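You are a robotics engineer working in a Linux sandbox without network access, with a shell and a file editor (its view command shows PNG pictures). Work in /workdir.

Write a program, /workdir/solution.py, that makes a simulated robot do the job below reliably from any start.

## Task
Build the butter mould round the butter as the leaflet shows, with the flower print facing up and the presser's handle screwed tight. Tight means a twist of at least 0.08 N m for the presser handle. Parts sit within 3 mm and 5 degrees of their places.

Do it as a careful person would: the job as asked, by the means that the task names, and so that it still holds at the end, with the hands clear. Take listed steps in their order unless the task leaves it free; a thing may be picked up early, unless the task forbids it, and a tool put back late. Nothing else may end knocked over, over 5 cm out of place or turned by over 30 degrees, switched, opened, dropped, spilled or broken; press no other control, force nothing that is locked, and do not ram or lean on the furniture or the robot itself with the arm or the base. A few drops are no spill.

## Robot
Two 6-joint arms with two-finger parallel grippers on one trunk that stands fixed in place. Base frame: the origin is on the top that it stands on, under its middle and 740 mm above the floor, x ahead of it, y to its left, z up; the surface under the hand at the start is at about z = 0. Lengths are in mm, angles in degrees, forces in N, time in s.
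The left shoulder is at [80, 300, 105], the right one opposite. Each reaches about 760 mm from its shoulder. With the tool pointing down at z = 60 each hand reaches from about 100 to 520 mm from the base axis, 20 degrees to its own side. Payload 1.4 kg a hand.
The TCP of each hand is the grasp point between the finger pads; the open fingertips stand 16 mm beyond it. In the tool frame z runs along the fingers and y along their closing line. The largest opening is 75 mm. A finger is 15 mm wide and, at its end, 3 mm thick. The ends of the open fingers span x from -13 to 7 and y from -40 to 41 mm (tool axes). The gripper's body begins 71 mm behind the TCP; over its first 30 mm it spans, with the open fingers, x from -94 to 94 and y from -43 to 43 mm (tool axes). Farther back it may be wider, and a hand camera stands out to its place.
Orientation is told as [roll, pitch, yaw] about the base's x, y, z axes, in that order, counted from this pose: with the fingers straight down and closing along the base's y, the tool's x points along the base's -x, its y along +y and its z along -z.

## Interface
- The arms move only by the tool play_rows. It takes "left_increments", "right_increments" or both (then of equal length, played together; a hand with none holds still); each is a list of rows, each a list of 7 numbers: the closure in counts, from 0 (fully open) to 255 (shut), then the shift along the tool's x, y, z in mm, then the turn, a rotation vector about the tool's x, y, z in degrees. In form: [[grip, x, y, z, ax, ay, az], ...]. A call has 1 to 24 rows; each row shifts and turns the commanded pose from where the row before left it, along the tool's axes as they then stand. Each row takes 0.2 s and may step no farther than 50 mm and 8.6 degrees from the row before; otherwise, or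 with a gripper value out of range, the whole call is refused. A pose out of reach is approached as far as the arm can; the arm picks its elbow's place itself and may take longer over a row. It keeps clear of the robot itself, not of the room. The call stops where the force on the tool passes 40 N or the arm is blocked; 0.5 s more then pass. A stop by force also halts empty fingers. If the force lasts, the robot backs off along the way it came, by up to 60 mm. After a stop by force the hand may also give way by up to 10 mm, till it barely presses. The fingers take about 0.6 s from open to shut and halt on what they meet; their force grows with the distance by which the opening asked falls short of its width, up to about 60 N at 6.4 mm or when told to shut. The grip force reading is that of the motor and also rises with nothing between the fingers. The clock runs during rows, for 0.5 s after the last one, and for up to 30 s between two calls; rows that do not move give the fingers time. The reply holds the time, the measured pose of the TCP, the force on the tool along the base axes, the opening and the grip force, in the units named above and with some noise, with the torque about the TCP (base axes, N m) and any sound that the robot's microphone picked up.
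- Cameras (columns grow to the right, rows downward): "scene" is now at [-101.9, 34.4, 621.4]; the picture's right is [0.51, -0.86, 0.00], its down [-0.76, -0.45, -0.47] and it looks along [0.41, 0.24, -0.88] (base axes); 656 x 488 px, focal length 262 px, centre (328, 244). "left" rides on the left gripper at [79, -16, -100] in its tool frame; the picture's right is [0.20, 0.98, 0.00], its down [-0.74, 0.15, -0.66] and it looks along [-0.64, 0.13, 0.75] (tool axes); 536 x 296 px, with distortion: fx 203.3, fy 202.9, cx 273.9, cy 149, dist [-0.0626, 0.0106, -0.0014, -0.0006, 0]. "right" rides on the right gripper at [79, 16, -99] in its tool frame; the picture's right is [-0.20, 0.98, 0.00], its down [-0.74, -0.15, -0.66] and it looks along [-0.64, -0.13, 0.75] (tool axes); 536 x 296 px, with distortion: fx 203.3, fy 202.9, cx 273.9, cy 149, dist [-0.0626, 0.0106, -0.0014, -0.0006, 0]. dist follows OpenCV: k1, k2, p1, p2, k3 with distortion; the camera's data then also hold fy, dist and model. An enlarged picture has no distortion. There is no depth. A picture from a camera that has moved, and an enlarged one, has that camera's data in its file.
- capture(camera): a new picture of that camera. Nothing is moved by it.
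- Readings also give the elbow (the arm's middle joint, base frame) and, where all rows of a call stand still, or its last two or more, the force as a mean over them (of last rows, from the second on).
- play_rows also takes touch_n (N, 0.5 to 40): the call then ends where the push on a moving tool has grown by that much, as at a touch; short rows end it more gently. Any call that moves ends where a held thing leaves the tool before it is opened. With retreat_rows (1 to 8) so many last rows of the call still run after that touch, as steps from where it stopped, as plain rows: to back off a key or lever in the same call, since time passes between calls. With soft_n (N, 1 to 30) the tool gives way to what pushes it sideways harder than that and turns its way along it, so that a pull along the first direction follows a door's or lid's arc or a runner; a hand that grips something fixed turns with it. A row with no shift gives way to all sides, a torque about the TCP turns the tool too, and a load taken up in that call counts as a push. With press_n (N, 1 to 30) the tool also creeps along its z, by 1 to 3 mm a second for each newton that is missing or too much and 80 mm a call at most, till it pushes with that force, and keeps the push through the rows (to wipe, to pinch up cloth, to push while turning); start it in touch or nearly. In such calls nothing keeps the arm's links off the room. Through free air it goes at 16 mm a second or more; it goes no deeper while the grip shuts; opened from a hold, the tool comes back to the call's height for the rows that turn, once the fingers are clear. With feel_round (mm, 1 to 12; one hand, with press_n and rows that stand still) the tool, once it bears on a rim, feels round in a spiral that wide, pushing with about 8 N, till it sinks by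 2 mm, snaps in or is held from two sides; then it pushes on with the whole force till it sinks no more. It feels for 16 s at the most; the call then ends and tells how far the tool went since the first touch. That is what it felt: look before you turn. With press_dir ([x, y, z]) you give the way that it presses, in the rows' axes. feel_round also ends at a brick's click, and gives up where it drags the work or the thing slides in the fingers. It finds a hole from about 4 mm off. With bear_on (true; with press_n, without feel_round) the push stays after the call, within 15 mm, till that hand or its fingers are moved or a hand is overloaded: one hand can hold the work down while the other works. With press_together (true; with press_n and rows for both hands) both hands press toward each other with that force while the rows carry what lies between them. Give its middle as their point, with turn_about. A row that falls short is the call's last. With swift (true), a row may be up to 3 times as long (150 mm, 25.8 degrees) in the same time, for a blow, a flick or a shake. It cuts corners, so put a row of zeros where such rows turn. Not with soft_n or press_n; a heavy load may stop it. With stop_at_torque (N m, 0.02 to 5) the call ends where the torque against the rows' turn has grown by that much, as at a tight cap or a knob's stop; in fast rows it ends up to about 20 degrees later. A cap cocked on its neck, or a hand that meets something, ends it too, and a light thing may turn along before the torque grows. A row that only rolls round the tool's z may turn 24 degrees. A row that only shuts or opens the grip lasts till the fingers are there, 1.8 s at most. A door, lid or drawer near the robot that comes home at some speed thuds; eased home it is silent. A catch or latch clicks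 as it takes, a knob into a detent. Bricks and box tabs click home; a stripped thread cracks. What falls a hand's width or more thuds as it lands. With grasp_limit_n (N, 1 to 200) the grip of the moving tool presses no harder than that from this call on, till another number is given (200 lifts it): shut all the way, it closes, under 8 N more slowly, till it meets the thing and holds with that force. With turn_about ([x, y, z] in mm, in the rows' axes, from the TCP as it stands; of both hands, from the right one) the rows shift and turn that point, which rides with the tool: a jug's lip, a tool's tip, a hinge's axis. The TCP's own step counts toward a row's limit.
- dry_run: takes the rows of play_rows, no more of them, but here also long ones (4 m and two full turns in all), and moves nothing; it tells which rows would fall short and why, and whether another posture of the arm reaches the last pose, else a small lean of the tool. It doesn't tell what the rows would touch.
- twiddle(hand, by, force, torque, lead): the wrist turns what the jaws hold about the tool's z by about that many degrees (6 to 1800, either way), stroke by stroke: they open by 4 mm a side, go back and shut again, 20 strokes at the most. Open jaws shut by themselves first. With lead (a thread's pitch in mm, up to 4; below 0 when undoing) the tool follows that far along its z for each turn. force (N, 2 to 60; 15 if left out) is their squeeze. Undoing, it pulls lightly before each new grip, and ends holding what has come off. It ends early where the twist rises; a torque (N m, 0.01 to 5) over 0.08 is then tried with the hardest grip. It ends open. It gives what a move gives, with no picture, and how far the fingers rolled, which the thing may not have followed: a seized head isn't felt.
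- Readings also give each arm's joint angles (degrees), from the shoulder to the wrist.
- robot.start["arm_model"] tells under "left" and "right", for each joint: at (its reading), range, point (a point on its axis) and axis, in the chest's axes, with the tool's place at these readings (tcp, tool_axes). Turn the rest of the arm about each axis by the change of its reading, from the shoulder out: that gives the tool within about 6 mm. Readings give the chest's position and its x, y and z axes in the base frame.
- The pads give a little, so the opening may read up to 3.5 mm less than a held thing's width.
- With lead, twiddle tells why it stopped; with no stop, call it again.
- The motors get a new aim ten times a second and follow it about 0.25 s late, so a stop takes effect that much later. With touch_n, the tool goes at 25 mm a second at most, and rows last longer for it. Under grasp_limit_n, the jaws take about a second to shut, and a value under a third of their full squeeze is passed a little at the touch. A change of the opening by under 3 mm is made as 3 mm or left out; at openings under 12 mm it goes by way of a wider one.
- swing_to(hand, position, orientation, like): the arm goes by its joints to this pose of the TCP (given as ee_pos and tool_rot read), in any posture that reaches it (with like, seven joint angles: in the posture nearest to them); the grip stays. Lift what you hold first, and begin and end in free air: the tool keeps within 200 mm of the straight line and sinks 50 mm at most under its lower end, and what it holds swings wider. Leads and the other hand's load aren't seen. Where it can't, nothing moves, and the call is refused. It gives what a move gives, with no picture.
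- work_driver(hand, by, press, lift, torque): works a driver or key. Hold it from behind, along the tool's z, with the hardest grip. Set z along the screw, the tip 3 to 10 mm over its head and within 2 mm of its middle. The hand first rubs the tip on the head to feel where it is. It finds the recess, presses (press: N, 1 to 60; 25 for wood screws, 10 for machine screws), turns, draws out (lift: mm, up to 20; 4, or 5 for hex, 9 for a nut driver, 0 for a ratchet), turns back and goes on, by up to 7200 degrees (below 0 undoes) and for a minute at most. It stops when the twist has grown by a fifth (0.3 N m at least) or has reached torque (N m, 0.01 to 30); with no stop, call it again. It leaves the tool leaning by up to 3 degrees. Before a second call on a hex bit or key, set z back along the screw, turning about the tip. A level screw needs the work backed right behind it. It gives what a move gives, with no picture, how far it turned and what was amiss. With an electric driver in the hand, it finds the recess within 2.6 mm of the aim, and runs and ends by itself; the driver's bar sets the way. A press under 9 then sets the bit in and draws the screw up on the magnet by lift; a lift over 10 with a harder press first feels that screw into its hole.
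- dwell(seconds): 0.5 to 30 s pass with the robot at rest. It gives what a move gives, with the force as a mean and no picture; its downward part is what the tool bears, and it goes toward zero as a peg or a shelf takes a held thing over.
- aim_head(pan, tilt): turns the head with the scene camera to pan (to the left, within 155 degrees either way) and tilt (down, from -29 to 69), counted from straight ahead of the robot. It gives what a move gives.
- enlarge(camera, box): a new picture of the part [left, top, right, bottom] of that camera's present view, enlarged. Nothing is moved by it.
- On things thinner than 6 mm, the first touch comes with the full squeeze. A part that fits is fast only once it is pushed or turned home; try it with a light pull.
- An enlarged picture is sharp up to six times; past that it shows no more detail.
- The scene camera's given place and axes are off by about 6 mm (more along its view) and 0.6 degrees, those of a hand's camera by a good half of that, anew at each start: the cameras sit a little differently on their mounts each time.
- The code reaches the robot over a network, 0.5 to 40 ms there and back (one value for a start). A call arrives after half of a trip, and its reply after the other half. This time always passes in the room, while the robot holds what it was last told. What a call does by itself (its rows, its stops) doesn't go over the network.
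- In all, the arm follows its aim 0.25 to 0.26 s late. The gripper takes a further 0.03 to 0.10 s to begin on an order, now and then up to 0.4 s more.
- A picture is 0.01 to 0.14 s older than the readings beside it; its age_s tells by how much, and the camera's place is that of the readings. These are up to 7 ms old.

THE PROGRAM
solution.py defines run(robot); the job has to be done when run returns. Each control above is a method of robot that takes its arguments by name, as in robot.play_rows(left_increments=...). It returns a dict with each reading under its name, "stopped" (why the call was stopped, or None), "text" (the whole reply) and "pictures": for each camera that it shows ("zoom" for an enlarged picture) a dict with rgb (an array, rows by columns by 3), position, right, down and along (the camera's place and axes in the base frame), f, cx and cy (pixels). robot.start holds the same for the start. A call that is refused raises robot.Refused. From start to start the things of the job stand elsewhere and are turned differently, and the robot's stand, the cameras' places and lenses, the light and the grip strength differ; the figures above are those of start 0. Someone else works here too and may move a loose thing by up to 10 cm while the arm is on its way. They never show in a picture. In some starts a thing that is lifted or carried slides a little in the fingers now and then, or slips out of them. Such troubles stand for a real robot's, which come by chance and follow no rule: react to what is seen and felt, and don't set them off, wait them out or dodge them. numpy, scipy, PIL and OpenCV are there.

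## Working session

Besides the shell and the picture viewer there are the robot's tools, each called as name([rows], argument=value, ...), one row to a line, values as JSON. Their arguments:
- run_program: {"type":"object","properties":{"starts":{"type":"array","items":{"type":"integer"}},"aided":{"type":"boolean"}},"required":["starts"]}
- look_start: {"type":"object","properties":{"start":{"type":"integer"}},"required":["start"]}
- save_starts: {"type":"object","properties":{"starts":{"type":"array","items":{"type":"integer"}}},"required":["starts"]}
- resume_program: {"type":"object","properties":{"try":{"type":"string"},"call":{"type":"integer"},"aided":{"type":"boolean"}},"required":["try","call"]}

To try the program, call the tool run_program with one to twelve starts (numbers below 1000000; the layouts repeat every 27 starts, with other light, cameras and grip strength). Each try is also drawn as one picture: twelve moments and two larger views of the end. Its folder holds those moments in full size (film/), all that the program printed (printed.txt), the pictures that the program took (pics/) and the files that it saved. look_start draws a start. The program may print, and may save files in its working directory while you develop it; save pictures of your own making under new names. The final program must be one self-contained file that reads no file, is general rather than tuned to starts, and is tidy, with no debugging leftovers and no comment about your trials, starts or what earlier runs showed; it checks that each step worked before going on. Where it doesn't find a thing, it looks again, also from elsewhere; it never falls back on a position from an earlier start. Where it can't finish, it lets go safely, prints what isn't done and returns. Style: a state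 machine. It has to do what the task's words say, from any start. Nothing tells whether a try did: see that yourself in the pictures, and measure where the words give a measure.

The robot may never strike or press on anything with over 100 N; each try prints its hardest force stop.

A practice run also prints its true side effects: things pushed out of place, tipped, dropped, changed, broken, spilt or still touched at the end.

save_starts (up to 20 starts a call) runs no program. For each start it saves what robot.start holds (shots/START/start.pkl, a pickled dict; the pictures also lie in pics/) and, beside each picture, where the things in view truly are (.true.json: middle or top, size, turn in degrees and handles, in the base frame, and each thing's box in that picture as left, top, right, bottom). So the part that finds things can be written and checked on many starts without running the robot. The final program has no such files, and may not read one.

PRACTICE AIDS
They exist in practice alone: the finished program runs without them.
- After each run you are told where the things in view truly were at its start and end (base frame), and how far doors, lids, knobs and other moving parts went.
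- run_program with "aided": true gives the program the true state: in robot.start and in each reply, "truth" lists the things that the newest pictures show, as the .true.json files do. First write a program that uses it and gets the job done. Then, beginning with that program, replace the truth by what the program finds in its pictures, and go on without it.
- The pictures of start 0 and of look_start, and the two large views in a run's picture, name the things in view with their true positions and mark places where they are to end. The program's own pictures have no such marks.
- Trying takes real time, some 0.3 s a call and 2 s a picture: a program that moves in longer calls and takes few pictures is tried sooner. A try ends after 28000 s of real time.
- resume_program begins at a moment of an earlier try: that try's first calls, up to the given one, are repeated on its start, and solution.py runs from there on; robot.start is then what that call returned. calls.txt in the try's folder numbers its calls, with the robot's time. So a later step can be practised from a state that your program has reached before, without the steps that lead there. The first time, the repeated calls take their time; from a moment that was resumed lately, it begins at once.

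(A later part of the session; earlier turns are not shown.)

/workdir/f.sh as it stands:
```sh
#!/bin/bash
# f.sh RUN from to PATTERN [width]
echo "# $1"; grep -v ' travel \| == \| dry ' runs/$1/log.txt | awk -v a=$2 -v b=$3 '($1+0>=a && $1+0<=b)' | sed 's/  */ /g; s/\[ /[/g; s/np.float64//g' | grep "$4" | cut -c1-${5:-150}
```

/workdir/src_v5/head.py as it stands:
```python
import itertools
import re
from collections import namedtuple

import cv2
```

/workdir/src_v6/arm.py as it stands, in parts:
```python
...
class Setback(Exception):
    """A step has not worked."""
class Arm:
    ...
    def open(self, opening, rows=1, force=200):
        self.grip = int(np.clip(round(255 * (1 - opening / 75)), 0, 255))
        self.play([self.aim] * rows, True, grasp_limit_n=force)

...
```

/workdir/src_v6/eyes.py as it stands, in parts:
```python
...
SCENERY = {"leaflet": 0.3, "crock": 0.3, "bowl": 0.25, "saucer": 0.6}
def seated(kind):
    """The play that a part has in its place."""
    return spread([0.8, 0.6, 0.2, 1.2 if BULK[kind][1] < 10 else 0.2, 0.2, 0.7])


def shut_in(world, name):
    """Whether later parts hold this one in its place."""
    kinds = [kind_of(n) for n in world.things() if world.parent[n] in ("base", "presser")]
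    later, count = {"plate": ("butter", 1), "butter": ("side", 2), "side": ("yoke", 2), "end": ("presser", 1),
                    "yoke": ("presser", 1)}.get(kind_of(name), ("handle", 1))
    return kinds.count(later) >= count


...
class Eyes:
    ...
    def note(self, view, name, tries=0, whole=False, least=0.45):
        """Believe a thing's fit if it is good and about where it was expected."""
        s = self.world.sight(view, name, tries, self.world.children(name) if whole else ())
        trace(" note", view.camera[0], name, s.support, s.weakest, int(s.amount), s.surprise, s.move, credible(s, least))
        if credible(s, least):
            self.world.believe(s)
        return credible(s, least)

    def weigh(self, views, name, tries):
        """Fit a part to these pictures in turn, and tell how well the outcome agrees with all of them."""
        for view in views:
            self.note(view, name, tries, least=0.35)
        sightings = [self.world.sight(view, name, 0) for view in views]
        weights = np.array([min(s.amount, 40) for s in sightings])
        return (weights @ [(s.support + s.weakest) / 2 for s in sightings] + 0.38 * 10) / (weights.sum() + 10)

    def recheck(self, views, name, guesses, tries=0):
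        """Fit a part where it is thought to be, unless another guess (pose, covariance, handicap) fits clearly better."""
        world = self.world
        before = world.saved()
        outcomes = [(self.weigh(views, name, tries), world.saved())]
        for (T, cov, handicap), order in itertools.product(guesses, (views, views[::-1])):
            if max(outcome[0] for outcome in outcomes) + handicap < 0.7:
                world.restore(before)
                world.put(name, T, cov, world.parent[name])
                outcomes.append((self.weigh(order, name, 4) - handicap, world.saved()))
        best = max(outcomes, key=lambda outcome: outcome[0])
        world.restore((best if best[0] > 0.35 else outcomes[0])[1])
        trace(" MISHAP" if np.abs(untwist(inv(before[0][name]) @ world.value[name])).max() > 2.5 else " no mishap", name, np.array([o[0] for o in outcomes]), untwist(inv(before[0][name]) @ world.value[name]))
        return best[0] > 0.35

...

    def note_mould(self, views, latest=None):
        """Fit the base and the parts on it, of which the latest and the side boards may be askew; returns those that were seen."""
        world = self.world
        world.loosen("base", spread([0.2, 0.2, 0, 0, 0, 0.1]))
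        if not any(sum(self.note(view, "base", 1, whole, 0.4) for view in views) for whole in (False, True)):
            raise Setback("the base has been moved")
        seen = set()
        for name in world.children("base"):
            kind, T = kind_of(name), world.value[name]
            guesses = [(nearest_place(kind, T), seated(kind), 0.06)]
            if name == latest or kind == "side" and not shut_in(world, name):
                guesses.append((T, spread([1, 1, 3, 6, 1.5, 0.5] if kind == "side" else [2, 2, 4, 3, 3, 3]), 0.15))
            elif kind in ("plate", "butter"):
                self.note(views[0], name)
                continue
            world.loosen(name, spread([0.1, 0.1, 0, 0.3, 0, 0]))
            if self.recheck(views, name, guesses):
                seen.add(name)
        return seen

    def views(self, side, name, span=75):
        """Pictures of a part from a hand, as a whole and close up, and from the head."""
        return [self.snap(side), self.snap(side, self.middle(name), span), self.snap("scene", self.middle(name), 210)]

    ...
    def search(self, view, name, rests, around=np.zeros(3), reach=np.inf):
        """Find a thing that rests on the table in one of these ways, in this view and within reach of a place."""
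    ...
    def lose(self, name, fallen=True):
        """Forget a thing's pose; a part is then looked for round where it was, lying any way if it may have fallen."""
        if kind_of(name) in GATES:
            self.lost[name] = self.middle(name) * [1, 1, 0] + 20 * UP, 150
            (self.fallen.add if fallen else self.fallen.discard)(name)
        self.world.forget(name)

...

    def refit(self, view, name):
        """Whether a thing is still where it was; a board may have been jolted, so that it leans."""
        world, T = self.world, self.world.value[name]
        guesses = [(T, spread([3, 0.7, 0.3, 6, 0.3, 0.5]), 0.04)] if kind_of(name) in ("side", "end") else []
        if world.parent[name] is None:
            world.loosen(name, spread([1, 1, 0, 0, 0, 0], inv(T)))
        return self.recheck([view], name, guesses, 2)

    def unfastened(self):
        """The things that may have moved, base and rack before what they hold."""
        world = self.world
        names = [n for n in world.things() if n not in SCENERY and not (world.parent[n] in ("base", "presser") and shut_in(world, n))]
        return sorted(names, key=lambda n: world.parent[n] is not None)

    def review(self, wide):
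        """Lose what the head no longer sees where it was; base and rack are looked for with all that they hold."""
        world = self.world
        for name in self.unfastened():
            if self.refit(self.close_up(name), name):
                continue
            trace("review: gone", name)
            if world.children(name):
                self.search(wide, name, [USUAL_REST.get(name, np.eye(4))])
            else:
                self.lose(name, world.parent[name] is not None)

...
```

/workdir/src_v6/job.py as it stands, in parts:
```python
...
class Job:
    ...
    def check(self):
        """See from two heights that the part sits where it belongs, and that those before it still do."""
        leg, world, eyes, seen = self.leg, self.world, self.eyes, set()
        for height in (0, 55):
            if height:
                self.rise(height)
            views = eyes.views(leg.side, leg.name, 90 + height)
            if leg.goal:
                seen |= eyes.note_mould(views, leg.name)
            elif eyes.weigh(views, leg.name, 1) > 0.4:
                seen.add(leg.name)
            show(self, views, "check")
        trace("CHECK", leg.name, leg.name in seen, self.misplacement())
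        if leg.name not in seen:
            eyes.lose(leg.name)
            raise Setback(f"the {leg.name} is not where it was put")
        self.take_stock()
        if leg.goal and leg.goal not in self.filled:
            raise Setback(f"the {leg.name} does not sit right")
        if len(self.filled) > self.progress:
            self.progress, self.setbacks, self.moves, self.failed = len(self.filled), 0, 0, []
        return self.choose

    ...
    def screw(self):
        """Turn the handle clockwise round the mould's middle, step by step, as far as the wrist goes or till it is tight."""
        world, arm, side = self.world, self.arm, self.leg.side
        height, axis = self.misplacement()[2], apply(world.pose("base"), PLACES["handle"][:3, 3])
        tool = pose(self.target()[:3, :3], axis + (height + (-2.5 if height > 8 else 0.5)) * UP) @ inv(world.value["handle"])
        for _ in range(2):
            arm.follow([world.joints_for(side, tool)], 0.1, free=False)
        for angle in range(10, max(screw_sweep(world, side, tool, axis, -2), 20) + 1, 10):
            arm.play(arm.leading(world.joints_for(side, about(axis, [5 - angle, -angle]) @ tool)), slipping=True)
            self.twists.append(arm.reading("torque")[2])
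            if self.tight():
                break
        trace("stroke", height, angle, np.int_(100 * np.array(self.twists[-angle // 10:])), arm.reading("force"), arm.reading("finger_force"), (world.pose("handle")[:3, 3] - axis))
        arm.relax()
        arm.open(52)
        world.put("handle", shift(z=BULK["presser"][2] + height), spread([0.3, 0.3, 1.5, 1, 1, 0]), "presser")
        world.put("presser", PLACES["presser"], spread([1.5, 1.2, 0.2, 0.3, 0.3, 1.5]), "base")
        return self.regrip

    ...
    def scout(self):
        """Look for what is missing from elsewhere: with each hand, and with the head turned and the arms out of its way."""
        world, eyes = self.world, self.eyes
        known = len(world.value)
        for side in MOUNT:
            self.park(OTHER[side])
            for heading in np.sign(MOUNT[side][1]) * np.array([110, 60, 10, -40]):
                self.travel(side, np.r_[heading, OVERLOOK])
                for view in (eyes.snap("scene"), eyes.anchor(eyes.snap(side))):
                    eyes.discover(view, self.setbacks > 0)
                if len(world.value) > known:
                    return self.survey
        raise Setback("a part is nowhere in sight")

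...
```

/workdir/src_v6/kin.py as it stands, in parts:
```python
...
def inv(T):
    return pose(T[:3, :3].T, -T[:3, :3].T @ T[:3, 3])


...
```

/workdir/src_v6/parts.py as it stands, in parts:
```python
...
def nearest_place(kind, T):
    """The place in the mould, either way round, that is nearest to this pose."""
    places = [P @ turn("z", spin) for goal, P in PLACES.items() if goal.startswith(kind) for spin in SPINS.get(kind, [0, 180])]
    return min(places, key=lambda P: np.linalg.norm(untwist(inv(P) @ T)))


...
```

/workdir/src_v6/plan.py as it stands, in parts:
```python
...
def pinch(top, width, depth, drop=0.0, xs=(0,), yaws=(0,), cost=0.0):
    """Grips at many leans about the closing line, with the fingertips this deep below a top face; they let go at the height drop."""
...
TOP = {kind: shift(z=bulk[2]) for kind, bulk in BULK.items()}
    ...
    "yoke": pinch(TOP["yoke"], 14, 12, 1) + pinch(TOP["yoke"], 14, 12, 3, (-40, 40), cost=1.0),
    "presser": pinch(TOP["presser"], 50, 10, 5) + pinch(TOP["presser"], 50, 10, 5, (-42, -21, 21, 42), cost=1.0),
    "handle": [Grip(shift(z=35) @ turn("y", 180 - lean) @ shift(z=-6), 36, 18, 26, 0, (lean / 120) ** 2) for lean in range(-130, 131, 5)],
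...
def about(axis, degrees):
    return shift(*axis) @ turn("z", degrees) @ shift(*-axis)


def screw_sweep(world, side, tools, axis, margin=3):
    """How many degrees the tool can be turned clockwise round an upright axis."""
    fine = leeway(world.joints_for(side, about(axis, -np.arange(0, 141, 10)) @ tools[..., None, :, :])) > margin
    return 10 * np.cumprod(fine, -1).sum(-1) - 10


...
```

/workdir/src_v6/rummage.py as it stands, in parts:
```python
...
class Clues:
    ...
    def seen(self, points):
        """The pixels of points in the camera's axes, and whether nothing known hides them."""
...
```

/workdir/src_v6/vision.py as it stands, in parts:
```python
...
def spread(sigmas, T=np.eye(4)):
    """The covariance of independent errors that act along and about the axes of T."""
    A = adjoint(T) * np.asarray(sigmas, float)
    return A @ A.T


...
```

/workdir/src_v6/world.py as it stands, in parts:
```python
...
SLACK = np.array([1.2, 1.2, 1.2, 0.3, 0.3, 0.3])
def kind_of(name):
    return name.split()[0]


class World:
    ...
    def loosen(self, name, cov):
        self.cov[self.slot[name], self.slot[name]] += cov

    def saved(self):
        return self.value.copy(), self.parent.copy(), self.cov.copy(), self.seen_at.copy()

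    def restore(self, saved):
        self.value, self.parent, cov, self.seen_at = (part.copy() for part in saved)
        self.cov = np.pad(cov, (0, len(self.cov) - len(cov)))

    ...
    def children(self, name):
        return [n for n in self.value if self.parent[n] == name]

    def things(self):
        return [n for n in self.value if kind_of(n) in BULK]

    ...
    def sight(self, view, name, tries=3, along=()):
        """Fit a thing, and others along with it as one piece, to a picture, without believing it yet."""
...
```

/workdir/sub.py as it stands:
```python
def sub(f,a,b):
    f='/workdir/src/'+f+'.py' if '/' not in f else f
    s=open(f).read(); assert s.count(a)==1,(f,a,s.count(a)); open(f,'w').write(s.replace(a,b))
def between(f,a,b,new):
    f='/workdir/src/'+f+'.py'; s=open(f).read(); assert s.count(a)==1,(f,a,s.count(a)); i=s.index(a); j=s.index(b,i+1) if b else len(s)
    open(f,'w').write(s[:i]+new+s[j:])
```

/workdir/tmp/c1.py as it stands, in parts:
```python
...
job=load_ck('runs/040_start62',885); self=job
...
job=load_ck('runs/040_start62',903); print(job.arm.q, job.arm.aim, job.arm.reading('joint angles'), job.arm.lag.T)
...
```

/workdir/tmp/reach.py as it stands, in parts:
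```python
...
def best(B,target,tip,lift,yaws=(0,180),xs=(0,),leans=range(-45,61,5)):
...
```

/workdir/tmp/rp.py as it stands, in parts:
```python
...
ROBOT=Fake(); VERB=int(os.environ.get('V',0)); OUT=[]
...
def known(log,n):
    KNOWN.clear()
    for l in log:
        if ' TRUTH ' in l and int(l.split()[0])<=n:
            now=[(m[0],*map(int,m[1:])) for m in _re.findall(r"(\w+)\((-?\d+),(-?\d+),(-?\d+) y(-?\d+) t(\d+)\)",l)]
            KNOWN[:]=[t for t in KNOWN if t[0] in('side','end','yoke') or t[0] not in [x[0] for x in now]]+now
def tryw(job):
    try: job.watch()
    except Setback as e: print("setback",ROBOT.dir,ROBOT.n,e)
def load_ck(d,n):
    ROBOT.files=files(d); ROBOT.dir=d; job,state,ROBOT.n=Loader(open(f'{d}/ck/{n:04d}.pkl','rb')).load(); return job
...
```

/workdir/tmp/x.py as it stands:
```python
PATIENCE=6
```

```bash
cd /workdir; cat sub.py; python3 - <<'E'
from sub import *
between('eyes','    def weigh(self','    def recheck(','''    def agreement(self, views, name, tries=0, whole=False):
        """How well a thing fits these pictures about where it is thought to be, from 0 to 1."""
        sightings = [self.world.sight(view, name, tries, self.world.children(name) if whole else ()) for view in views]
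        weights = np.array([min(s.amount, 40) for s in sightings])
        trace("  whole", np.array([(s.support, s.weakest) for s in sightings]).ravel()) if whole else 0
        return (weights @ [(s.support + s.weakest) / 2 for s in sightings] + 0.38 * 10) / (weights.sum() + 10)

    def weigh(self, views, name, tries, whole=False):
        """Fit a thing to these pictures in turn, and tell how well the outcome agrees with all of them."""
        for view in views:
            self.note(view, name, tries, whole, 0.35)
        return self.agreement(views, name, 0, whole)

''')
sub('eyes','''    def note_mould(self, views, latest=None):''','''    def regain_mould(self, views):
        """Find the mould anew, with the head first, if it has been pushed or the arm is farther off than usual."""
        world, before = self.world, self.world.saved()
        usual = self.agreement(views, "base", 1, True)
        if usual < 0.6:
            world.loosen("base", spread([7, 7, 0, 0, 0, 2]))
            world.loosen(kind_of(views[0].camera), spread(4 * SLACK))
            anew = self.weigh([views[-1], *views[:-1]], "base", 4, True)
            trace("REGAIN" if anew > usual + 0.08 else " no regain", usual, anew)
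            if anew < usual + 0.08:
                world.restore(before)
            if max(usual, anew) < 0.3:
                raise Setback("the base has been moved")

    def note_mould(self, views, latest=None):''')
sub('eyes','''        if not any(sum(self.note(view, "base", 1, whole, 0.4) for view in views) for whole in (False, True)):
            raise Setback("the base has been moved")
''','''        self.regain_mould(views)
        for view in views:
            self.note(view, "base", 1, least=0.4)
''')
E
cat > tmp/c7.py <<'E'
# replay the first two watches of each line_up
exec(open('/workdir/tmp/rp.py').read().split("if __name__")[0])
L=[]
def trace(*a):
    if a[0] in ('  ERR','REGAIN',' no regain','  whole'): L.append(a)
for d in [d for g in sys.argv[1:] for d in sorted(glob.glob(f'runs/{g}*'))]:
    log=open(d+'/log.txt').read().splitlines(); job=None
    for l in log:
        w=l.split()
        if w[2:4]==['==','line_up']: job=load_ck(d,int(w[0])); k=0
        elif job and w[2]=='watch' and k<2:
            k+=1; L.clear(); ROBOT.n=int(w[0])-3; known(log,int(w[0])); job.gripping=lambda:True; t=time.time(); tryw(job)
            print(d[-2:],w[0],job.leg.name,'|',*[a[1] for a in L if a[0]=='  whole'][:1],'|',*['%s %.2f %.2f'%a for a in L if 'regain' in a[0].lower()],'|',*[a[3] for a in L if a[0]=='  ERR'],'|%.1f'%(time.time()-t),flush=True)
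        elif job and w[2]=='==': job=None
E
(python3 tmp/c7.py 040_start5 040_start6 > /tmp/a.txt 2>&1 &) ; timeout 570 python3 tmp/c7.py 040_start7 040_start8 > /tmp/b.txt 2>&1; wc -l /tmp/a.txt /tmp/b.txt;  grep -i "regain\|setback\|Error" /tmp/a.txt /tmp/b.txt | cut -d: -f2- | sed 's/  */ /g'
```

```text
def sub(f,a,b):
    f='/workdir/src/'+f+'.py' if '/' not in f else f
    s=open(f).read(); assert s.count(a)==1,(f,a,s.count(a)); open(f,'w').write(s.replace(a,b))
def between(f,a,b,new):
    f='/workdir/src/'+f+'.py'; s=open(f).read(); assert s.count(a)==1,(f,a,s.count(a)); i=s.index(a); j=s.index(b,i+1) if b else len(s)
    open(f,'w').write(s[:i]+new+s[j:])
  100 /tmp/a.txt
  120 /tmp/b.txt
  220 total
52 275 side 1 | [0.58 0.59 0.45 0.37 0.82 0.76] | no regain 0.58 0.59 | [-0.23 0.62 0.19] |6.0
52 281 side 1 | [0.63 0.67 0.44 0.38 0.75 0.67] | no regain 0.57 0.59 | [-0.05 -0.2 -0.61] |7.2
54 231 side 2 | [0.59 0.07 0.62 0.05 0.85 0.85] | REGAIN 0.49 0.80 | [-0.19 0.04 0.64] |3.2
54 310 side 1 | [0.48 0.28 0.37 0.38 0.52 0.41] | no regain 0.41 0.37 | [ 0.12 -0.19 0.54] |13.3
54 314 side 1 | [0.44 0.27 0.5 0.46 0.52 0.4 ] | no regain 0.43 0.36 | [0.41 0.02 0.57] |12.1
54 358 end 1 | [0.56 0.31 0.8 0.66 0.52 0.49] | no regain 0.54 0.56 | [0.26 0.27 0.51] |9.1
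54 363 end 1 | [0.56 0.28 0.75 0.54 0.52 0.49] | no regain 0.51 0.53 | [0.32 0.11 0.31] |12.7
54 716 end 1 | [0.57 0.16 0.58 0.05 0.67 0.64] | REGAIN 0.44 0.74 | [ 0.22 -0.29 0.79] |5.4
54 907 yoke 1 | [0.76 0.7 0.56 0.21 0.4 0.31] | REGAIN 0.48 0.63 | [-0.23 -1.82 -0.96] |6.0
54 991 presser | [0.43 0.09 0.28 0.13 0.19 0.16] | REGAIN 0.23 0.67 | [-0.1 -0.33 0.79] |11.1
57 223 side 1 | [0.56 0.42 0.57 0.43 0.82 0.8 ] | no regain 0.58 0.66 | [-0.85 0.77 0.23] |7.3
79 271 end 2 | [0.72 0.58 0.56 0.06 0.82 0.77] | REGAIN 0.57 0.73 | [0.63 0.22 0.04] |6.3
```

```bash
cd /workdir; cat > tmp/c8.py <<'E'
import sys,re,glob,numpy as np,collections
np.set_printoptions(precision=1,suppress=True,linewidth=200)
Z=collections.defaultdict(list)
for d in sorted(sum((glob.glob(f'/workdir/runs/{r}*') for r in sys.argv[1:]),[])):
    st='';z=None
    for l in open(d+'/log.txt'):
        w=l.split()
        if len(w)>3 and w[2]=='==':
            if w[3]=='release' and st=='push': Z[w[4]].append(z)
            st=w[3]
        m=re.search(r" watch \[([^\]]*)\]",l)
        if m: z=float(m[1].split()[2])
for k in Z: print(k,np.sort(Z[k]))
E
python3 tmp/c8.py 040;  ./f.sh 040_start54 1020 1125 "gone\|adopt\|RUMM\|MISHAP\|SETB\|ident\|note s base\|no mishap [pe]" 130 | head -40
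```

```text
plate [0.1 0.5 0.6 0.6 0.6 0.8 0.8 0.9 0.9 1.2 1.5 2.5]
side [0.2 0.5 0.7 0.9 1.1 1.3 1.3 1.5 2.  2.1 2.1 2.3 2.4 2.6 2.6 2.8 3.1 3.7 4.4 4.8 5.2 5.3 5.5 5.8 6.5]
end [-0.4  0.3  0.3  0.6  1.5  1.5  1.6  1.7  1.7  1.8  1.8  2.   2.6  2.6  2.9  3.4  3.4  3.5  3.7  4.   4.3  5.8  6.5  8.3 10.5]
yoke [0.2 0.2 0.4 0.5 0.7 0.7 1.2 1.3 1.4 1.4 1.5 1.5 1.5 1.8 1.8 2.3 2.3 2.7 2.7 2.8 2.9 3.7 4.9 5.4]
presser [2.1 2.6 3.3 3.8 4.2 4.6 5.2 5.3 5.6 6.  6.1 6.1]
# 040_start54
1020 1242 note s base 0.27 0.23 121 0.55 [-0.05 0.36 -0.01 0.01 -0. -0.05] False
1020 1242 no mishap end 2 [0.22 0.21 0.21] [0. 0. 0. 0. 0. 0.]
1020 1242 MISHAP presser [0.35 0.26 0.26 0.43 0.4 ] [-3.74 -0.14 0.55 0.38 -0.46 0.19]
1020 1242 no mishap end 1 [0.29 0.23 0.23] [0. 0. 0. 0. 0. 0.]
1020 1242 SETBACK the presser does not sit right
1025 1258 note s base 0.18 0.17 167 1.09 [0.53 1.05 -0.01 0. -0.01 -0.01] False
1025 1258 review: gone base
1026 1258 identify base [430. 384.] 0.72 0.63 1.69 0.52 True
1029 1258 no mishap presser [0.3] [-0.08 0.05 -0.02 0.08 -0.03 -0.02]
1029 1258 review: gone presser
1030 1258 no mishap end 2 [0.48 0.59 0.59] [1.15 -0.06 0.02 -0.4 -0.01 -0.04]
1030 1258 no mishap end 1 [0.26 0.24 0.24] [0. 0. 0. 0. 0. 0.]
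1030 1258 RUMMAGE presser 0 [383.64 347.75 135.94]
1034 1271 no mishap end 2 [0.54 0.51 0.51] [0. 0. 0. 0. 0. 0.]
1034 1271 no mishap end 1 [0.29 0.25 0.25] [0. 0. 0. 0. 0. 0.]
1036 1273 no mishap end 2 [0.54 0.49 0.49] [0. 0. 0. 0. 0. 0.]
1036 1273 no mishap end 1 [0.32 0.28 0.28] [0. 0. 0. 0. 0. 0.]
1036 1273 RUMMAGE presser 1 [368.52 358.84 139.39]
1038 1273 adopt presser 0.40 [-10. -7. -7. -10. -8. -6. -7. -7. -3. 1. 1. -3.]
1038 1273 SETBACK the presser is not to be found
1042 1286 note s base 0.85 0.83 135 0.02 [-0.06 0.13 0.01 -0. 0.01 -0. ] True
1045 1286 no mishap end 2 [0.66 0.62 0.62] [0.24 -0.39 0.05 -0.42 -0.03 -0.11]
1048 1286 no mishap end 1 [0.19 0.18 0.18] [0. 0. 0. 0. 0. 0.]
1048 1286 review: gone end 1
1049 1286 no mishap end 2 [0.64 0.59 0.59] [0.04 -0.05 0.01 -0.05 -0.02 -0.04]
1049 1286 RUMMAGE end 1 0 [398.28 346.48 124.52]
1053 1298 no mishap end 2 [0.53 0.49 0.49] [0. 0. 0. 0. 0. 0.]
1055 1301 no mishap end 2 [0.54 0.5 0.5 ] [0. 0. 0. 0. 0. 0.]
1055 1301 RUMMAGE end 1 1 [388.84 360.23 126.99]
1057 1301 adopt end 1 0.42 [-15. -15. -15. -15. -6. -6. -6. -6. 7. 7. 7. 7.]
1057 1301 SETBACK the end 1 is not to be found
1061 1313 note s base 0.87 0.82 130 0.01 [0.05 -0. 0.01 -0. 0.01 0.01] True
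1064 1313 no mishap end 2 [0.66 0.64 0.64] [0.01 -0.12 0.01 -0.08 -0.01 -0.05]
1067 1313 no mishap end 2 [0.56 0.56 0.56] [0. -0. 0. -0.01 -0. -0. ]
1067 1313 RUMMAGE presser 0 [386.06 348.29 135.37]
1071 1325 no mishap end 2 [0.55 0.51 0.51] [0. 0. 0. 0. 0. 0.]
1073 1327 no mishap end 2 [0.54 0.49 0.49] [0. 0. 0. 0. 0. 0.]
1073 1327 RUMMAGE presser 1 [380.63 357.68 137.54]
1075 1327 adopt presser 0.34 [-13. -12. -13. -12. -8. -2. -2. -8. -14. -15. -14. -15.]
```

```bash
cd /workdir; cat src/rummage.py; cat build.py src/head.py
```

```text
# ---------------------------------------------------------------- finding a part that lies any way

ROUGH = {**SHAPES, "handle": Shape().lathe("dark", HANDLE_PROFILE, facets=12),
         **{kind: Shape().block(colour, box) for kind, colour, box in (("plate", "pale", (-54, 54, -25, 25, 0, 12)),
            ("presser", "pale", (-54, 54, -25, 25, 0, 15)), ("butter", "butter", (-51, 51, -22.5, 22.5, 1, 47)))}}
LOOKS = {"table": "table", "hand": "table", "base": "wood", "pale": "wood", "dark": "clay", "hollow": "clay",
         "brass": "wood", "butter": "yellow", "white": "white"}
FLIPS = np.array([np.eye(4), turn("x", 180), turn("y", 180), turn("z", 180)])
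SLANTS = 12


def lookalikes(kind):
    """The moves about a part's middle that leave its outline about the same."""
    return np.array([np.eye(4), *(shift(x, 0, z) @ turn("y", 90) for x in (-5, 5) for z in (-5, 5))]) if kind == "end" else FLIPS


class Clues:
    """The colour and the edges in a view that the known things do not account for."""

    def __init__(self, world, view, kind):
        self.T, self.f, self.centre, self.size = world.pose(view.camera), view.f, view.centre, view.size
        view.T, (width, height) = self.T, view.size
        known, maps = world.surroundings(view, []), colour_maps(view)
        rays = view.rays(grid(np.arange(1, height + 1, 3), np.arange(1, width + 1, 3), [0])[:, 1::-1])
        cast = np.concatenate([np.c_[known.cast(self.T[:3, 3], part)] for part in np.array_split(rays, 40)])
        cast = cast.reshape(-(-height // 3), -1, 4).repeat(3, 0).repeat(3, 1)[:height, :width]
        self.depth = cv2.dilate(cast[..., 0].astype(np.float32), np.ones((5, 5), np.uint8))
        expected = sum(maps[look] * (cast[..., 1] == TINT[colour][0]) for colour, look in LOOKS.items())
        own = maps[next(look for colour, look in LOOKS.items() if TINT[colour][0] == ROUGH[kind].tints[0, 0])]
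        printed = cover(view, [apply(world.pose(n), corners(n)) for n in world.things() if n == "leaflet"]) > 0
        self.gain = np.where(printed, own - 1, own - expected).astype(np.float32)
        self.distances = self.edge_distances(world, view, printed)

    @staticmethod
    def edge_distances(world, view, printed):
        """For faint and for strong edges of each slant: how many pixels it is to the nearest."""
        soft = cv2.GaussianBlur(view.colour, (0, 0), 0.9)
        gx, gy = cv2.Sobel(soft, -1, 1, 0), cv2.Sobel(soft, -1, 0, 1)
        slant = np.arctan2(2 * (gx * gy).sum(2), (gx * gx - gy * gy).sum(2)) / 2
        edges = [cv2.Canny(gx.astype(np.int16), gy.astype(np.int16), low, 1.5 * low, L2gradient=True) > 0 for low in (22, 55)]
        taken = np.tile(np.uint8(printed), (SLANTS, 1, 1))
        for name in world.things():
            s = Samples(world.shape(name), world.pose(name), view, world.surroundings(view, [name]), 3.0)
            for pixel, (x, y), scale in zip(s.pixels.round().astype(int).tolist(), s.normals, s.scale):
                for k in np.arange(-1, 2) + round(np.arctan2(y, x) / np.pi * SLANTS):
                    cv2.circle(taken[k % SLANTS], pixel, int(2 + scale), 1, -1)
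        return np.array([[cv2.distanceTransform(np.uint8(~e | (np.abs(wrap(slant / np.pi * SLANTS - k, SLANTS)) > 0.9)) | taken[k], cv2.DIST_L2, 3)
                          for k in range(SLANTS)] for e in edges]).reshape(2, -1)

    def seen(self, points):
        """The pixels of points in the camera's axes, and whether nothing known hides them."""
        depth = np.maximum(points[:, 2], 20)
        column, row = ((points[:, a] / depth * self.f + self.centre[a] + 0.5).astype(np.int32) for a in (0, 1))
        inside = (column >= 0) & (column < self.size[0]) & (row >= 0) & (row < self.size[1])
        pixel = (row * self.size[0] + column) * inside
        return pixel, inside & (self.depth.take(pixel) > depth - 5)


class Rummage:
    """A random search for the poses of a part that best account for the clues in several views."""

    def __init__(self, world, kind, clues, place, reach):
        self.kind, self.clues, self.place, self.reach, self.random = kind, clues, place, reach, np.random.default_rng(0)
        shape = ROUGH[kind].moved(inv(centre(kind)))
        lengths = np.linalg.norm(shape.edges[:, 1] - shape.edges[:, 0], axis=1)
        counts = np.ceil(lengths / lengths.sum() * 50).astype(int)
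        a, b, self.n1, self.n2 = shape.edges.repeat(counts, 0).transpose(1, 0, 2).astype(np.float32)
        along = np.concatenate([(np.arange(n) + 0.5) / n for n in counts]).astype(np.float32)
        self.points, self.creased = a + (b - a) * along[:, None], shape.creased.repeat(counts)
        self.pieces = (b - a) / np.float32(counts.repeat(counts)[:, None] * 2 * np.ptp(corners(kind), axis=0).sum())
        self.inner = self.points - 3.5 * (self.n1 + self.n2) / np.linalg.norm(self.n1 + self.n2, axis=1, keepdims=True)
        self.corner, sky = place[:2] - reach - 120, np.r_[place[:2], 1e5]
        steps = np.arange(0, 2 * reach + 240, 3)
        known = Shape.joined([world.shape(n).moved(world.pose(n)) for n in world.things()])
        self.heights = np.array([1e5 * (1 - np.minimum(known.cast(sky, grid([x], steps + self.corner[1], [0]) - sky)[0], 1))
                                 for x in steps + self.corner[0]], np.float32)

    def hovering(self, poses):
        """How far the part would sink till it meets something."""
        x, y, z = np.moveaxis(apply(poses, self.inner), 2, 0)
        i, j = (np.clip((v - c) / 3 + 0.5, 0, len(self.heights) - 1).astype(int) for v, c in zip((x, y), self.corner))
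        return (z - self.heights[i, j]).min(1) - 3

    def scores(self, poses, blur):
        if len(poses) > 2000:
            return np.concatenate([self.scores(part, blur) for part in np.array_split(poses, len(poses) // 1000)])
        total = -0.1 * np.minimum(np.abs(self.hovering(poses)) / 12, 1)
        for clues in self.clues:
            T = (inv(clues.T) @ poses).astype(np.float32)
            R, t = T[:, :3, :3], T[:, :3, 3:]
            pixel, seen = clues.seen(R @ self.inner.T + t)
            colour = (clues.gain.take(pixel) * seen).mean(1)
            points, pieces, eye = R @ self.points.T + t, R @ self.pieces.T, -(t * R).sum(1)
            front1, front2 = (eye @ n.T > (self.points * n).sum(1) for n in (self.n1, self.n2))
            pixel, seen = clues.seen(points)
            dx, dy = (pieces[:, a] - pieces[:, 2] * points[:, a] / points[:, 2] for a in (0, 1))
            slant = np.rint(np.arctan2(-dx, dy) * np.float32(SLANTS / np.pi)).astype(np.int32) % SLANTS
            misses = clues.distances.take(pixel + slant * clues.gain.size, 1) / (1 + np.float32(blur * clues.f) / np.abs(points[:, 2]))
            met = (1 / (1 + misses * misses)).mean(0) - 0.3
            edges = (met * np.hypot(dx, dy) * (seen & ((front1 != front2) | (self.creased & front1)))).sum(1)
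            total += (0.5 * colour + edges) / len(self.clues)
        return total

    def seeds(self, count):
        """Poses with a face or an edge down, most of them over clues of the part's colour."""
        random = self.random
        poses = np.tile(np.eye(4), (count, 1, 1))
        poses[:, :3, :3] = random.choice(Rotation.create_group("O").as_matrix(), count)
        poses = turn("z", random.uniform(0, 360, count)) @ turn("x", random.uniform(-45, 45, count) * (random.random(count) < 0.6)) @ poses
        places = self.place * [1, 1, 0] + random.uniform([-self.reach, -self.reach, 3], [self.reach, self.reach, 90], (count, 3))
        odds = np.zeros(count)
        for clues in self.clues:
            pixel, seen = clues.seen(apply(inv(clues.T), places))
            odds += 4 * clues.gain.take(pixel) * seen / len(self.clues)
        places = random.choice(places, count, p=np.exp(odds) / np.exp(odds).sum())
        poses[:, :3, 3] = places - (poses[:, :3, :3] @ random.choice(self.inner, count)[..., None])[..., 0] * random.random((count, 1))
        poses[:, 2, 3] -= np.where(random.random(count) < 0.7, self.hovering(poses), apply(poses, self.points)[..., 2].min(1))
        return poses

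    def poses(self, hunches):
        """The best poses, best first, from random ones and these hunches."""
        poses, size = np.r_[self.seeds(60000), np.reshape(hunches, (-1, 4, 4)) @ centre(self.kind)], np.ptp(self.points, axis=0)
        lever = np.sqrt(size @ size - size * size) / 2
        for blur, keep, rounds in ((6, 2500, 12), (4, 600, 40), (2, 120, 100), (1, 30, 150)):
            scores = self.scores(poses, blur)
            poses, scores = poses[np.argsort(-scores)[:keep]], -np.sort(-scores)[:keep]
            for _ in range(rounds):
                steps = self.random.normal(0, blur, (keep, 6)) * self.random.choice([0, 0, 0.4, 1, 2.5], (keep, 6))
                moves = np.tile(np.eye(4), (keep, 1, 1))
                moves[:, :3, :3], moves[:, :3, 3] = Rotation.from_rotvec(steps[:, 3:] / lever).as_matrix(), steps[:, :3]
                flipping = self.random.random(keep) < 0.2
                moves[flipping] = self.random.choice(lookalikes(self.kind), flipping.sum())
                trials = poses @ moves
                gains = self.scores(trials, blur) - scores
                poses[gains > 0], scores = trials[gains > 0], scores + np.maximum(gains, 0)
        return poses[np.argsort(-scores)] @ inv(centre(self.kind))
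import sys,re,os
# build.py final | dev [checkpoint [state [extra.py]]]
src=''.join(open(f'/workdir/src/{n}.py').read() for n in 'head kin shape vision find parts arm world rummage eyes plan job'.split())
a=sys.argv[1:]+[None]*4
if a[0]=='final':
    src=''.join(l for l in src.splitlines(True) if not re.match(r'\s*(trace|show|mark)\(',l))
else:
    src+=open('/workdir/src/harness.py').read()+f"RESUME={a[1] and a[1]!='-' and os.path.abspath(a[1])!r}\nENTER={(a[2] if a[2]!='-' else None)!r}\n"+(open(a[3]).read() if a[3] else '')
open('/workdir/solution.py','w').write(src); compile(src,'solution.py','exec'); print(len(src.splitlines()),'lines')
import itertools
from collections import namedtuple
from contextlib import suppress
from functools import partial

import cv2
```

```bash
cd /workdir; cat > tmp/c9.py <<'E'
import sys,re,glob,numpy as np,collections
np.set_printoptions(precision=2,suppress=True,linewidth=200)
Z=collections.defaultdict(list)
for d in sorted(sum((glob.glob(f'/workdir/runs/{r}*') for r in sys.argv[1:]),[])):
    st='';best={}
    for l in open(d+'/log.txt'):
        w=l.split()
        if len(w)>3 and w[2]=='==':
            for k,v in best.items(): Z[st,k.split()[0]].append((v,d[-2:],w[0]))
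            st=w[3];best={}
        m=re.search(r"(?:no mishap|MISHAP) ([\w ]+) \[([^\]]*)\]",l)
        if m and st in('check','regrip'): best[m[1]]=max(best.get(m[1],0),*map(float,m[2].split()))
for k in Z: print(k,len(Z[k]),*["%.2f@%s:%s"%x for x in sorted(Z[k])[:6]], np.median([x[0] for x in Z[k]]))
E
python3 tmp/c9.py 040
```

```text
('check', 'plate') 12 0.79@80:68 0.86@50:68 0.87@52:65 0.88@79:68 0.89@54:115 0.89@57:66 0.89
('check', 'butter') 14 0.80@57:165 0.86@54:162 0.90@62:151 0.91@74:119 0.92@50:104 0.92@57:108 0.93
('check', 'side') 169 0.14@54:403 0.33@54:342 0.41@54:1020 0.42@54:1020 0.43@54:261 0.62@57:255 0.77
('check', 'end') 117 0.22@54:403 0.31@54:1020 0.31@54:1020 0.46@54:779 0.48@54:974 0.57@57:605 0.7
('check', 'yoke') 60 0.13@54:1020 0.24@54:1020 0.40@77:563 0.42@57:450 0.43@54:974 0.45@79:511 0.58
('check', 'presser') 12 0.47@54:1020 0.75@50:580 0.76@58:586 0.77@85:484 0.78@62:645 0.80@77:563 0.805
('regrip', 'end') 186 0.49@80:801 0.50@50:666 0.52@58:825 0.53@52:721 0.53@69:712 0.53@85:597 0.65
('regrip', 'side') 186 0.60@57:858 0.65@79:593 0.65@79:693 0.65@80:714 0.65@80:714 0.66@57:735 0.78
('regrip', 'presser') 93 0.55@62:910 0.66@62:789 0.67@62:765 0.67@62:927 0.69@79:718 0.69@80:739 0.77
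('regrip', 'yoke') 186 0.45@79:618 0.46@62:861 0.46@79:643 0.47@62:813 0.48@57:710 0.48@77:824 0.61
```

```bash
cd /workdir; python3 - <<'E'
from sub import *
sub('eyes','''def shut_in(world, name):''','''def askew(kind, T):
    """The guess that a part has not quite found its way into its place."""
    return T, spread([3, 1, 3, 6, 1.5, 0.5] if kind == "side" else [4, 3, 4, 3, 3, 3]), 0.15


def shut_in(world, name):''')
sub('eyes','''"end": ("presser", 1),''','''"end": ("side", 2),''')
sub('eyes','''"""Whether later parts hold this one in its place."""''','''"""Whether other parts hold this one in its place."""''')
between('eyes','        seen = set()\n        for name in world.children("base"):','    def views(','''        seen = set()
        for name in world.children("base"):
            kind, T = kind_of(name), world.value[name]
            guesses = [(nearest_place(kind, T), seated(kind), 0.06)]
            if name == latest or kind == "side" and not shut_in(world, name):
                guesses.append(askew(kind, T))
            elif kind in ("plate", "butter"):
                self.note(views[0], name)
                seen.add(name)
                continue
            world.loosen(name, spread([0.1, 0.1, 0, 0.3, 0, 0]))
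            if self.recheck(views, name, guesses):
                seen.add(name)
        return seen

''')
sub('eyes','may be askew; returns those that were seen."""','may be askew; returns those still there."""')
between('eyes','    def refit(self','    def review(','''    def refit(self, view, name):
        """Whether a thing is still where it was; a board may have been jolted, so that it leans."""
        world, kind, T = self.world, kind_of(name), self.world.value[name]
        guesses = [(T, spread([3, 0.7, 0.3, 6, 0.3, 0.5]), 0.04)] if kind in ("side", "end") else []
        if world.parent[name] is None:
            world.loosen(name, spread([1, 1, 0, 0, 0, 0], inv(T)))
        elif world.parent[name] == "base":
            guesses.append(askew(kind, T))
        return self.recheck([view], name, guesses, 2)

    def unfastened(self):
        """The things that may have moved, each before those that it holds."""
        world = self.world
        for name in sorted(world.things(), key=lambda n: (world.parent[n] is not None, kind_of(n) != "side")):
            if name not in SCENERY and not (world.parent[name] in ("base", "presser") and shut_in(world, name)):
                yield name

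''')
sub('job','''        if leg.name not in seen:
            eyes.lose(leg.name)
            raise Setback(f"the {leg.name} is not where it was put")
''','''        gone = [name for name in (world.children("base") if leg.goal else [leg.name]) if name not in seen]
        for name in gone:
            eyes.lose(name)
        if gone:
            raise Setback(f"the {gone[0]} is not where it was put")
''')
sub('job','''with each hand, and with the head turned and the arms out of its way."""''','''with each hand, and with the head as the arms move out of its way."""''')
sub('job','''        for angle in range(10, max(screw_sweep(world, side, tool, axis, -2), 20) + 1, 10):''','''        for angle in range(10, screw_sweep(world, side, about(axis, -10) @ tool, axis, 1.5) + 11, 10):''')
sub('job','''trace("stroke", height, angle, np.int_(100 * np.array(self.twists[-angle // 10:])),''','''trace("stroke", height, len(self.twists), np.int_(100 * np.array(self.twists[-8:])),''')
sub('plan','''pinch(TOP["presser"], 50, 10, 5) + pinch(TOP["presser"], 50, 10, 5, (-42, -21, 21, 42), cost=1.0)''','''pinch(TOP["presser"], 50, 7.5, 5) + pinch(TOP["presser"], 50, 7.5, 5, (-42, -21, 21, 42), cost=2.0)''')
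E
grep -n "def lose" -A8 src/eyes.py | head -3; python3 - <<'E'
import os
os.chdir('/workdir')
exec(open('/workdir/tmp/rp.py').read().split("if __name__")[0])
VERB=1
import io,contextlib
for n in (254,1013):
    job=load_ck('runs/040_start54',n); known(open('runs/040_start54/log.txt').read().splitlines(),n+3)
    def rise(h): ROBOT.n+=1
    job.rise=rise
    f=io.StringIO()
    with contextlib.redirect_stdout(f):
        try: job.check()
        except Setback as e: print('SETBACK',e)
    print(*[l for l in f.getvalue().splitlines() if 'note' not in l],sep='\n')
E
```

```text
263:    def lose(self, name, fallen=True):
264-        """Forget a thing's pose; a part is then looked for round where it was, lying any way if it may have fallen."""
265-        if kind_of(name) in GATES:
257   whole [0.58 0.09 0.56 0.06 0.48 0.31]
257   whole [0.48 0.31 0.75 0.66 0.74 0.64]
257 REGAIN 0.35 0.58
257  MISHAP side 2 [0.31 0.25 0.25 0.54 0.54] [ 9.    0.08  3.85  0.2  -2.35 -0.2 ]
257   ERR check side [-0.7   0.29 -0.17] tilt 2.42 2
261   whole [0.53 0.08 0.6  0.18 0.68 0.66]
261   whole [0.68 0.66 0.84 0.8  0.86 0.81]
261 REGAIN 0.45 0.74
261  no mishap side 2 [0.67] [ 0.15 -0.33  0.12 -0.22 -0.04 -0.05]
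261   ERR check side [-0.59  0.11 -0.06] tilt 2.45 2
261 CHECK side 2 True [ 9.14 -0.24  3.98 -0.01 -2.39 -0.25]
261   off plate [-0.7   0.07  0.24 -0.22  0.02 -0.1 ]
261   off butter [ 1.33 -0.35  0.03 -0.15 -0.07 -0.67]
261   off side 2 [ 7.56 -0.23  3.94 -0.01 -2.39 -0.25]
SETBACK the side 2 does not sit right
1016   whole [0.55 0.39 0.52 0.24 0.2  0.18]
1016   whole [0.56 0.5  0.61 0.41 0.52 0.12]
1016 REGAIN 0.35 0.45
1016  no mishap end 2 [0.54 0.5  0.5 ] [-0.04 -0.01 -0.01 -0.19 -0.01 -0.  ]
1016  no mishap side 1 [0.45 0.36 0.39] [ 0.01  0.    0.   -0.06 -0.    0.  ]
1016  MISHAP presser [0.3  0.23 0.24 0.42 0.42] [-13.49  -0.38   3.01  -0.42   4.98   0.35]
1016  no mishap yoke 1 [0.49 0.42 0.42] [ 0.04  0.01 -0.01  0.3  -0.01 -0.05]
1016  no mishap yoke 2 [0.57 0.5  0.5 ] [ 0.17 -0.24  0.08  0.75  0.01  0.01]
1016  no mishap side 2 [0.73] [-0.02 -0.06  0.01 -0.1   0.    0.  ]
1016  no mishap end 1 [0.52 0.45 0.45] [0. 0. 0. 0. 0. 0.]
1016   ERR check presser [-3.33  0.92 -1.58] tilt 5.00 5
1020   whole [0.58 0.13 0.59 0.27 0.59 0.55]
1020   whole [0.59 0.55 0.77 0.72 0.76 0.69]
1020 REGAIN 0.45 0.66
1020  no mishap end 2 [0.63 0.55 0.55] [-0.04 -0.04 -0.01 -0.28 -0.01 -0.03]
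1020  no mishap side 1 [0.69] [-0.    0.02 -0.   -0.14 -0.   -0.  ]
1020  no mishap presser [0.59 0.22 0.22] [ 0.18  0.05  0.15 -0.05 -0.18  0.02]
1020  no mishap yoke 1 [0.53 0.46 0.47] [-0.03  0.1  -0.01 -0.05 -0.02 -0.03]
1020  no mishap yoke 2 [0.57 0.51 0.51] [ 0.05 -0.07  0.02  0.05  0.   -0.  ]
1020  no mishap side 2 [0.79] [-0.02 -0.05  0.01 -0.07  0.    0.  ]
1020  no mishap end 1 [0.48 0.42 0.42] [0. 0. 0. 0. 0. 0.]
1020   ERR check presser [-3.12  0.97 -1.43] tilt 4.79 5
1020 CHECK presser True [-13.2   -0.28   3.12  -0.43   4.76   0.36]
1020   off plate [-0.66  0.06  0.23 -0.22  0.03 -0.11]
1020   off butter [ 1.21 -0.66 -0.15  0.07 -0.08 -0.61]
1020   off side 2 [ 0.29  0.36  0.08 -0.25 -0.03 -0.25]
1020   off side 1 [ 0.58 -0.5   0.11  0.63  0.03 -0.04]
1020   off end 2 [-0.22  0.34 -0.08 -0.03 -0.   -0.11]
1020   off end 1 [ 0.08  0.37  0.03 -0.29 -0.01 -0.45]
1020   off yoke 2 [-0.28  0.45  0.2  -1.05  0.02 -0.52]
1020   off yoke 1 [-0.05  0.39 -0.02 -0.21 -0.05 -0.91]
1020   off presser [-12.74   0.49   3.1   -0.43   4.76   0.36]
SETBACK the presser does not sit right
```

```bash
cd /workdir; python3 build.py dev - - tmp/x.py
```

```text
2534 lines
```

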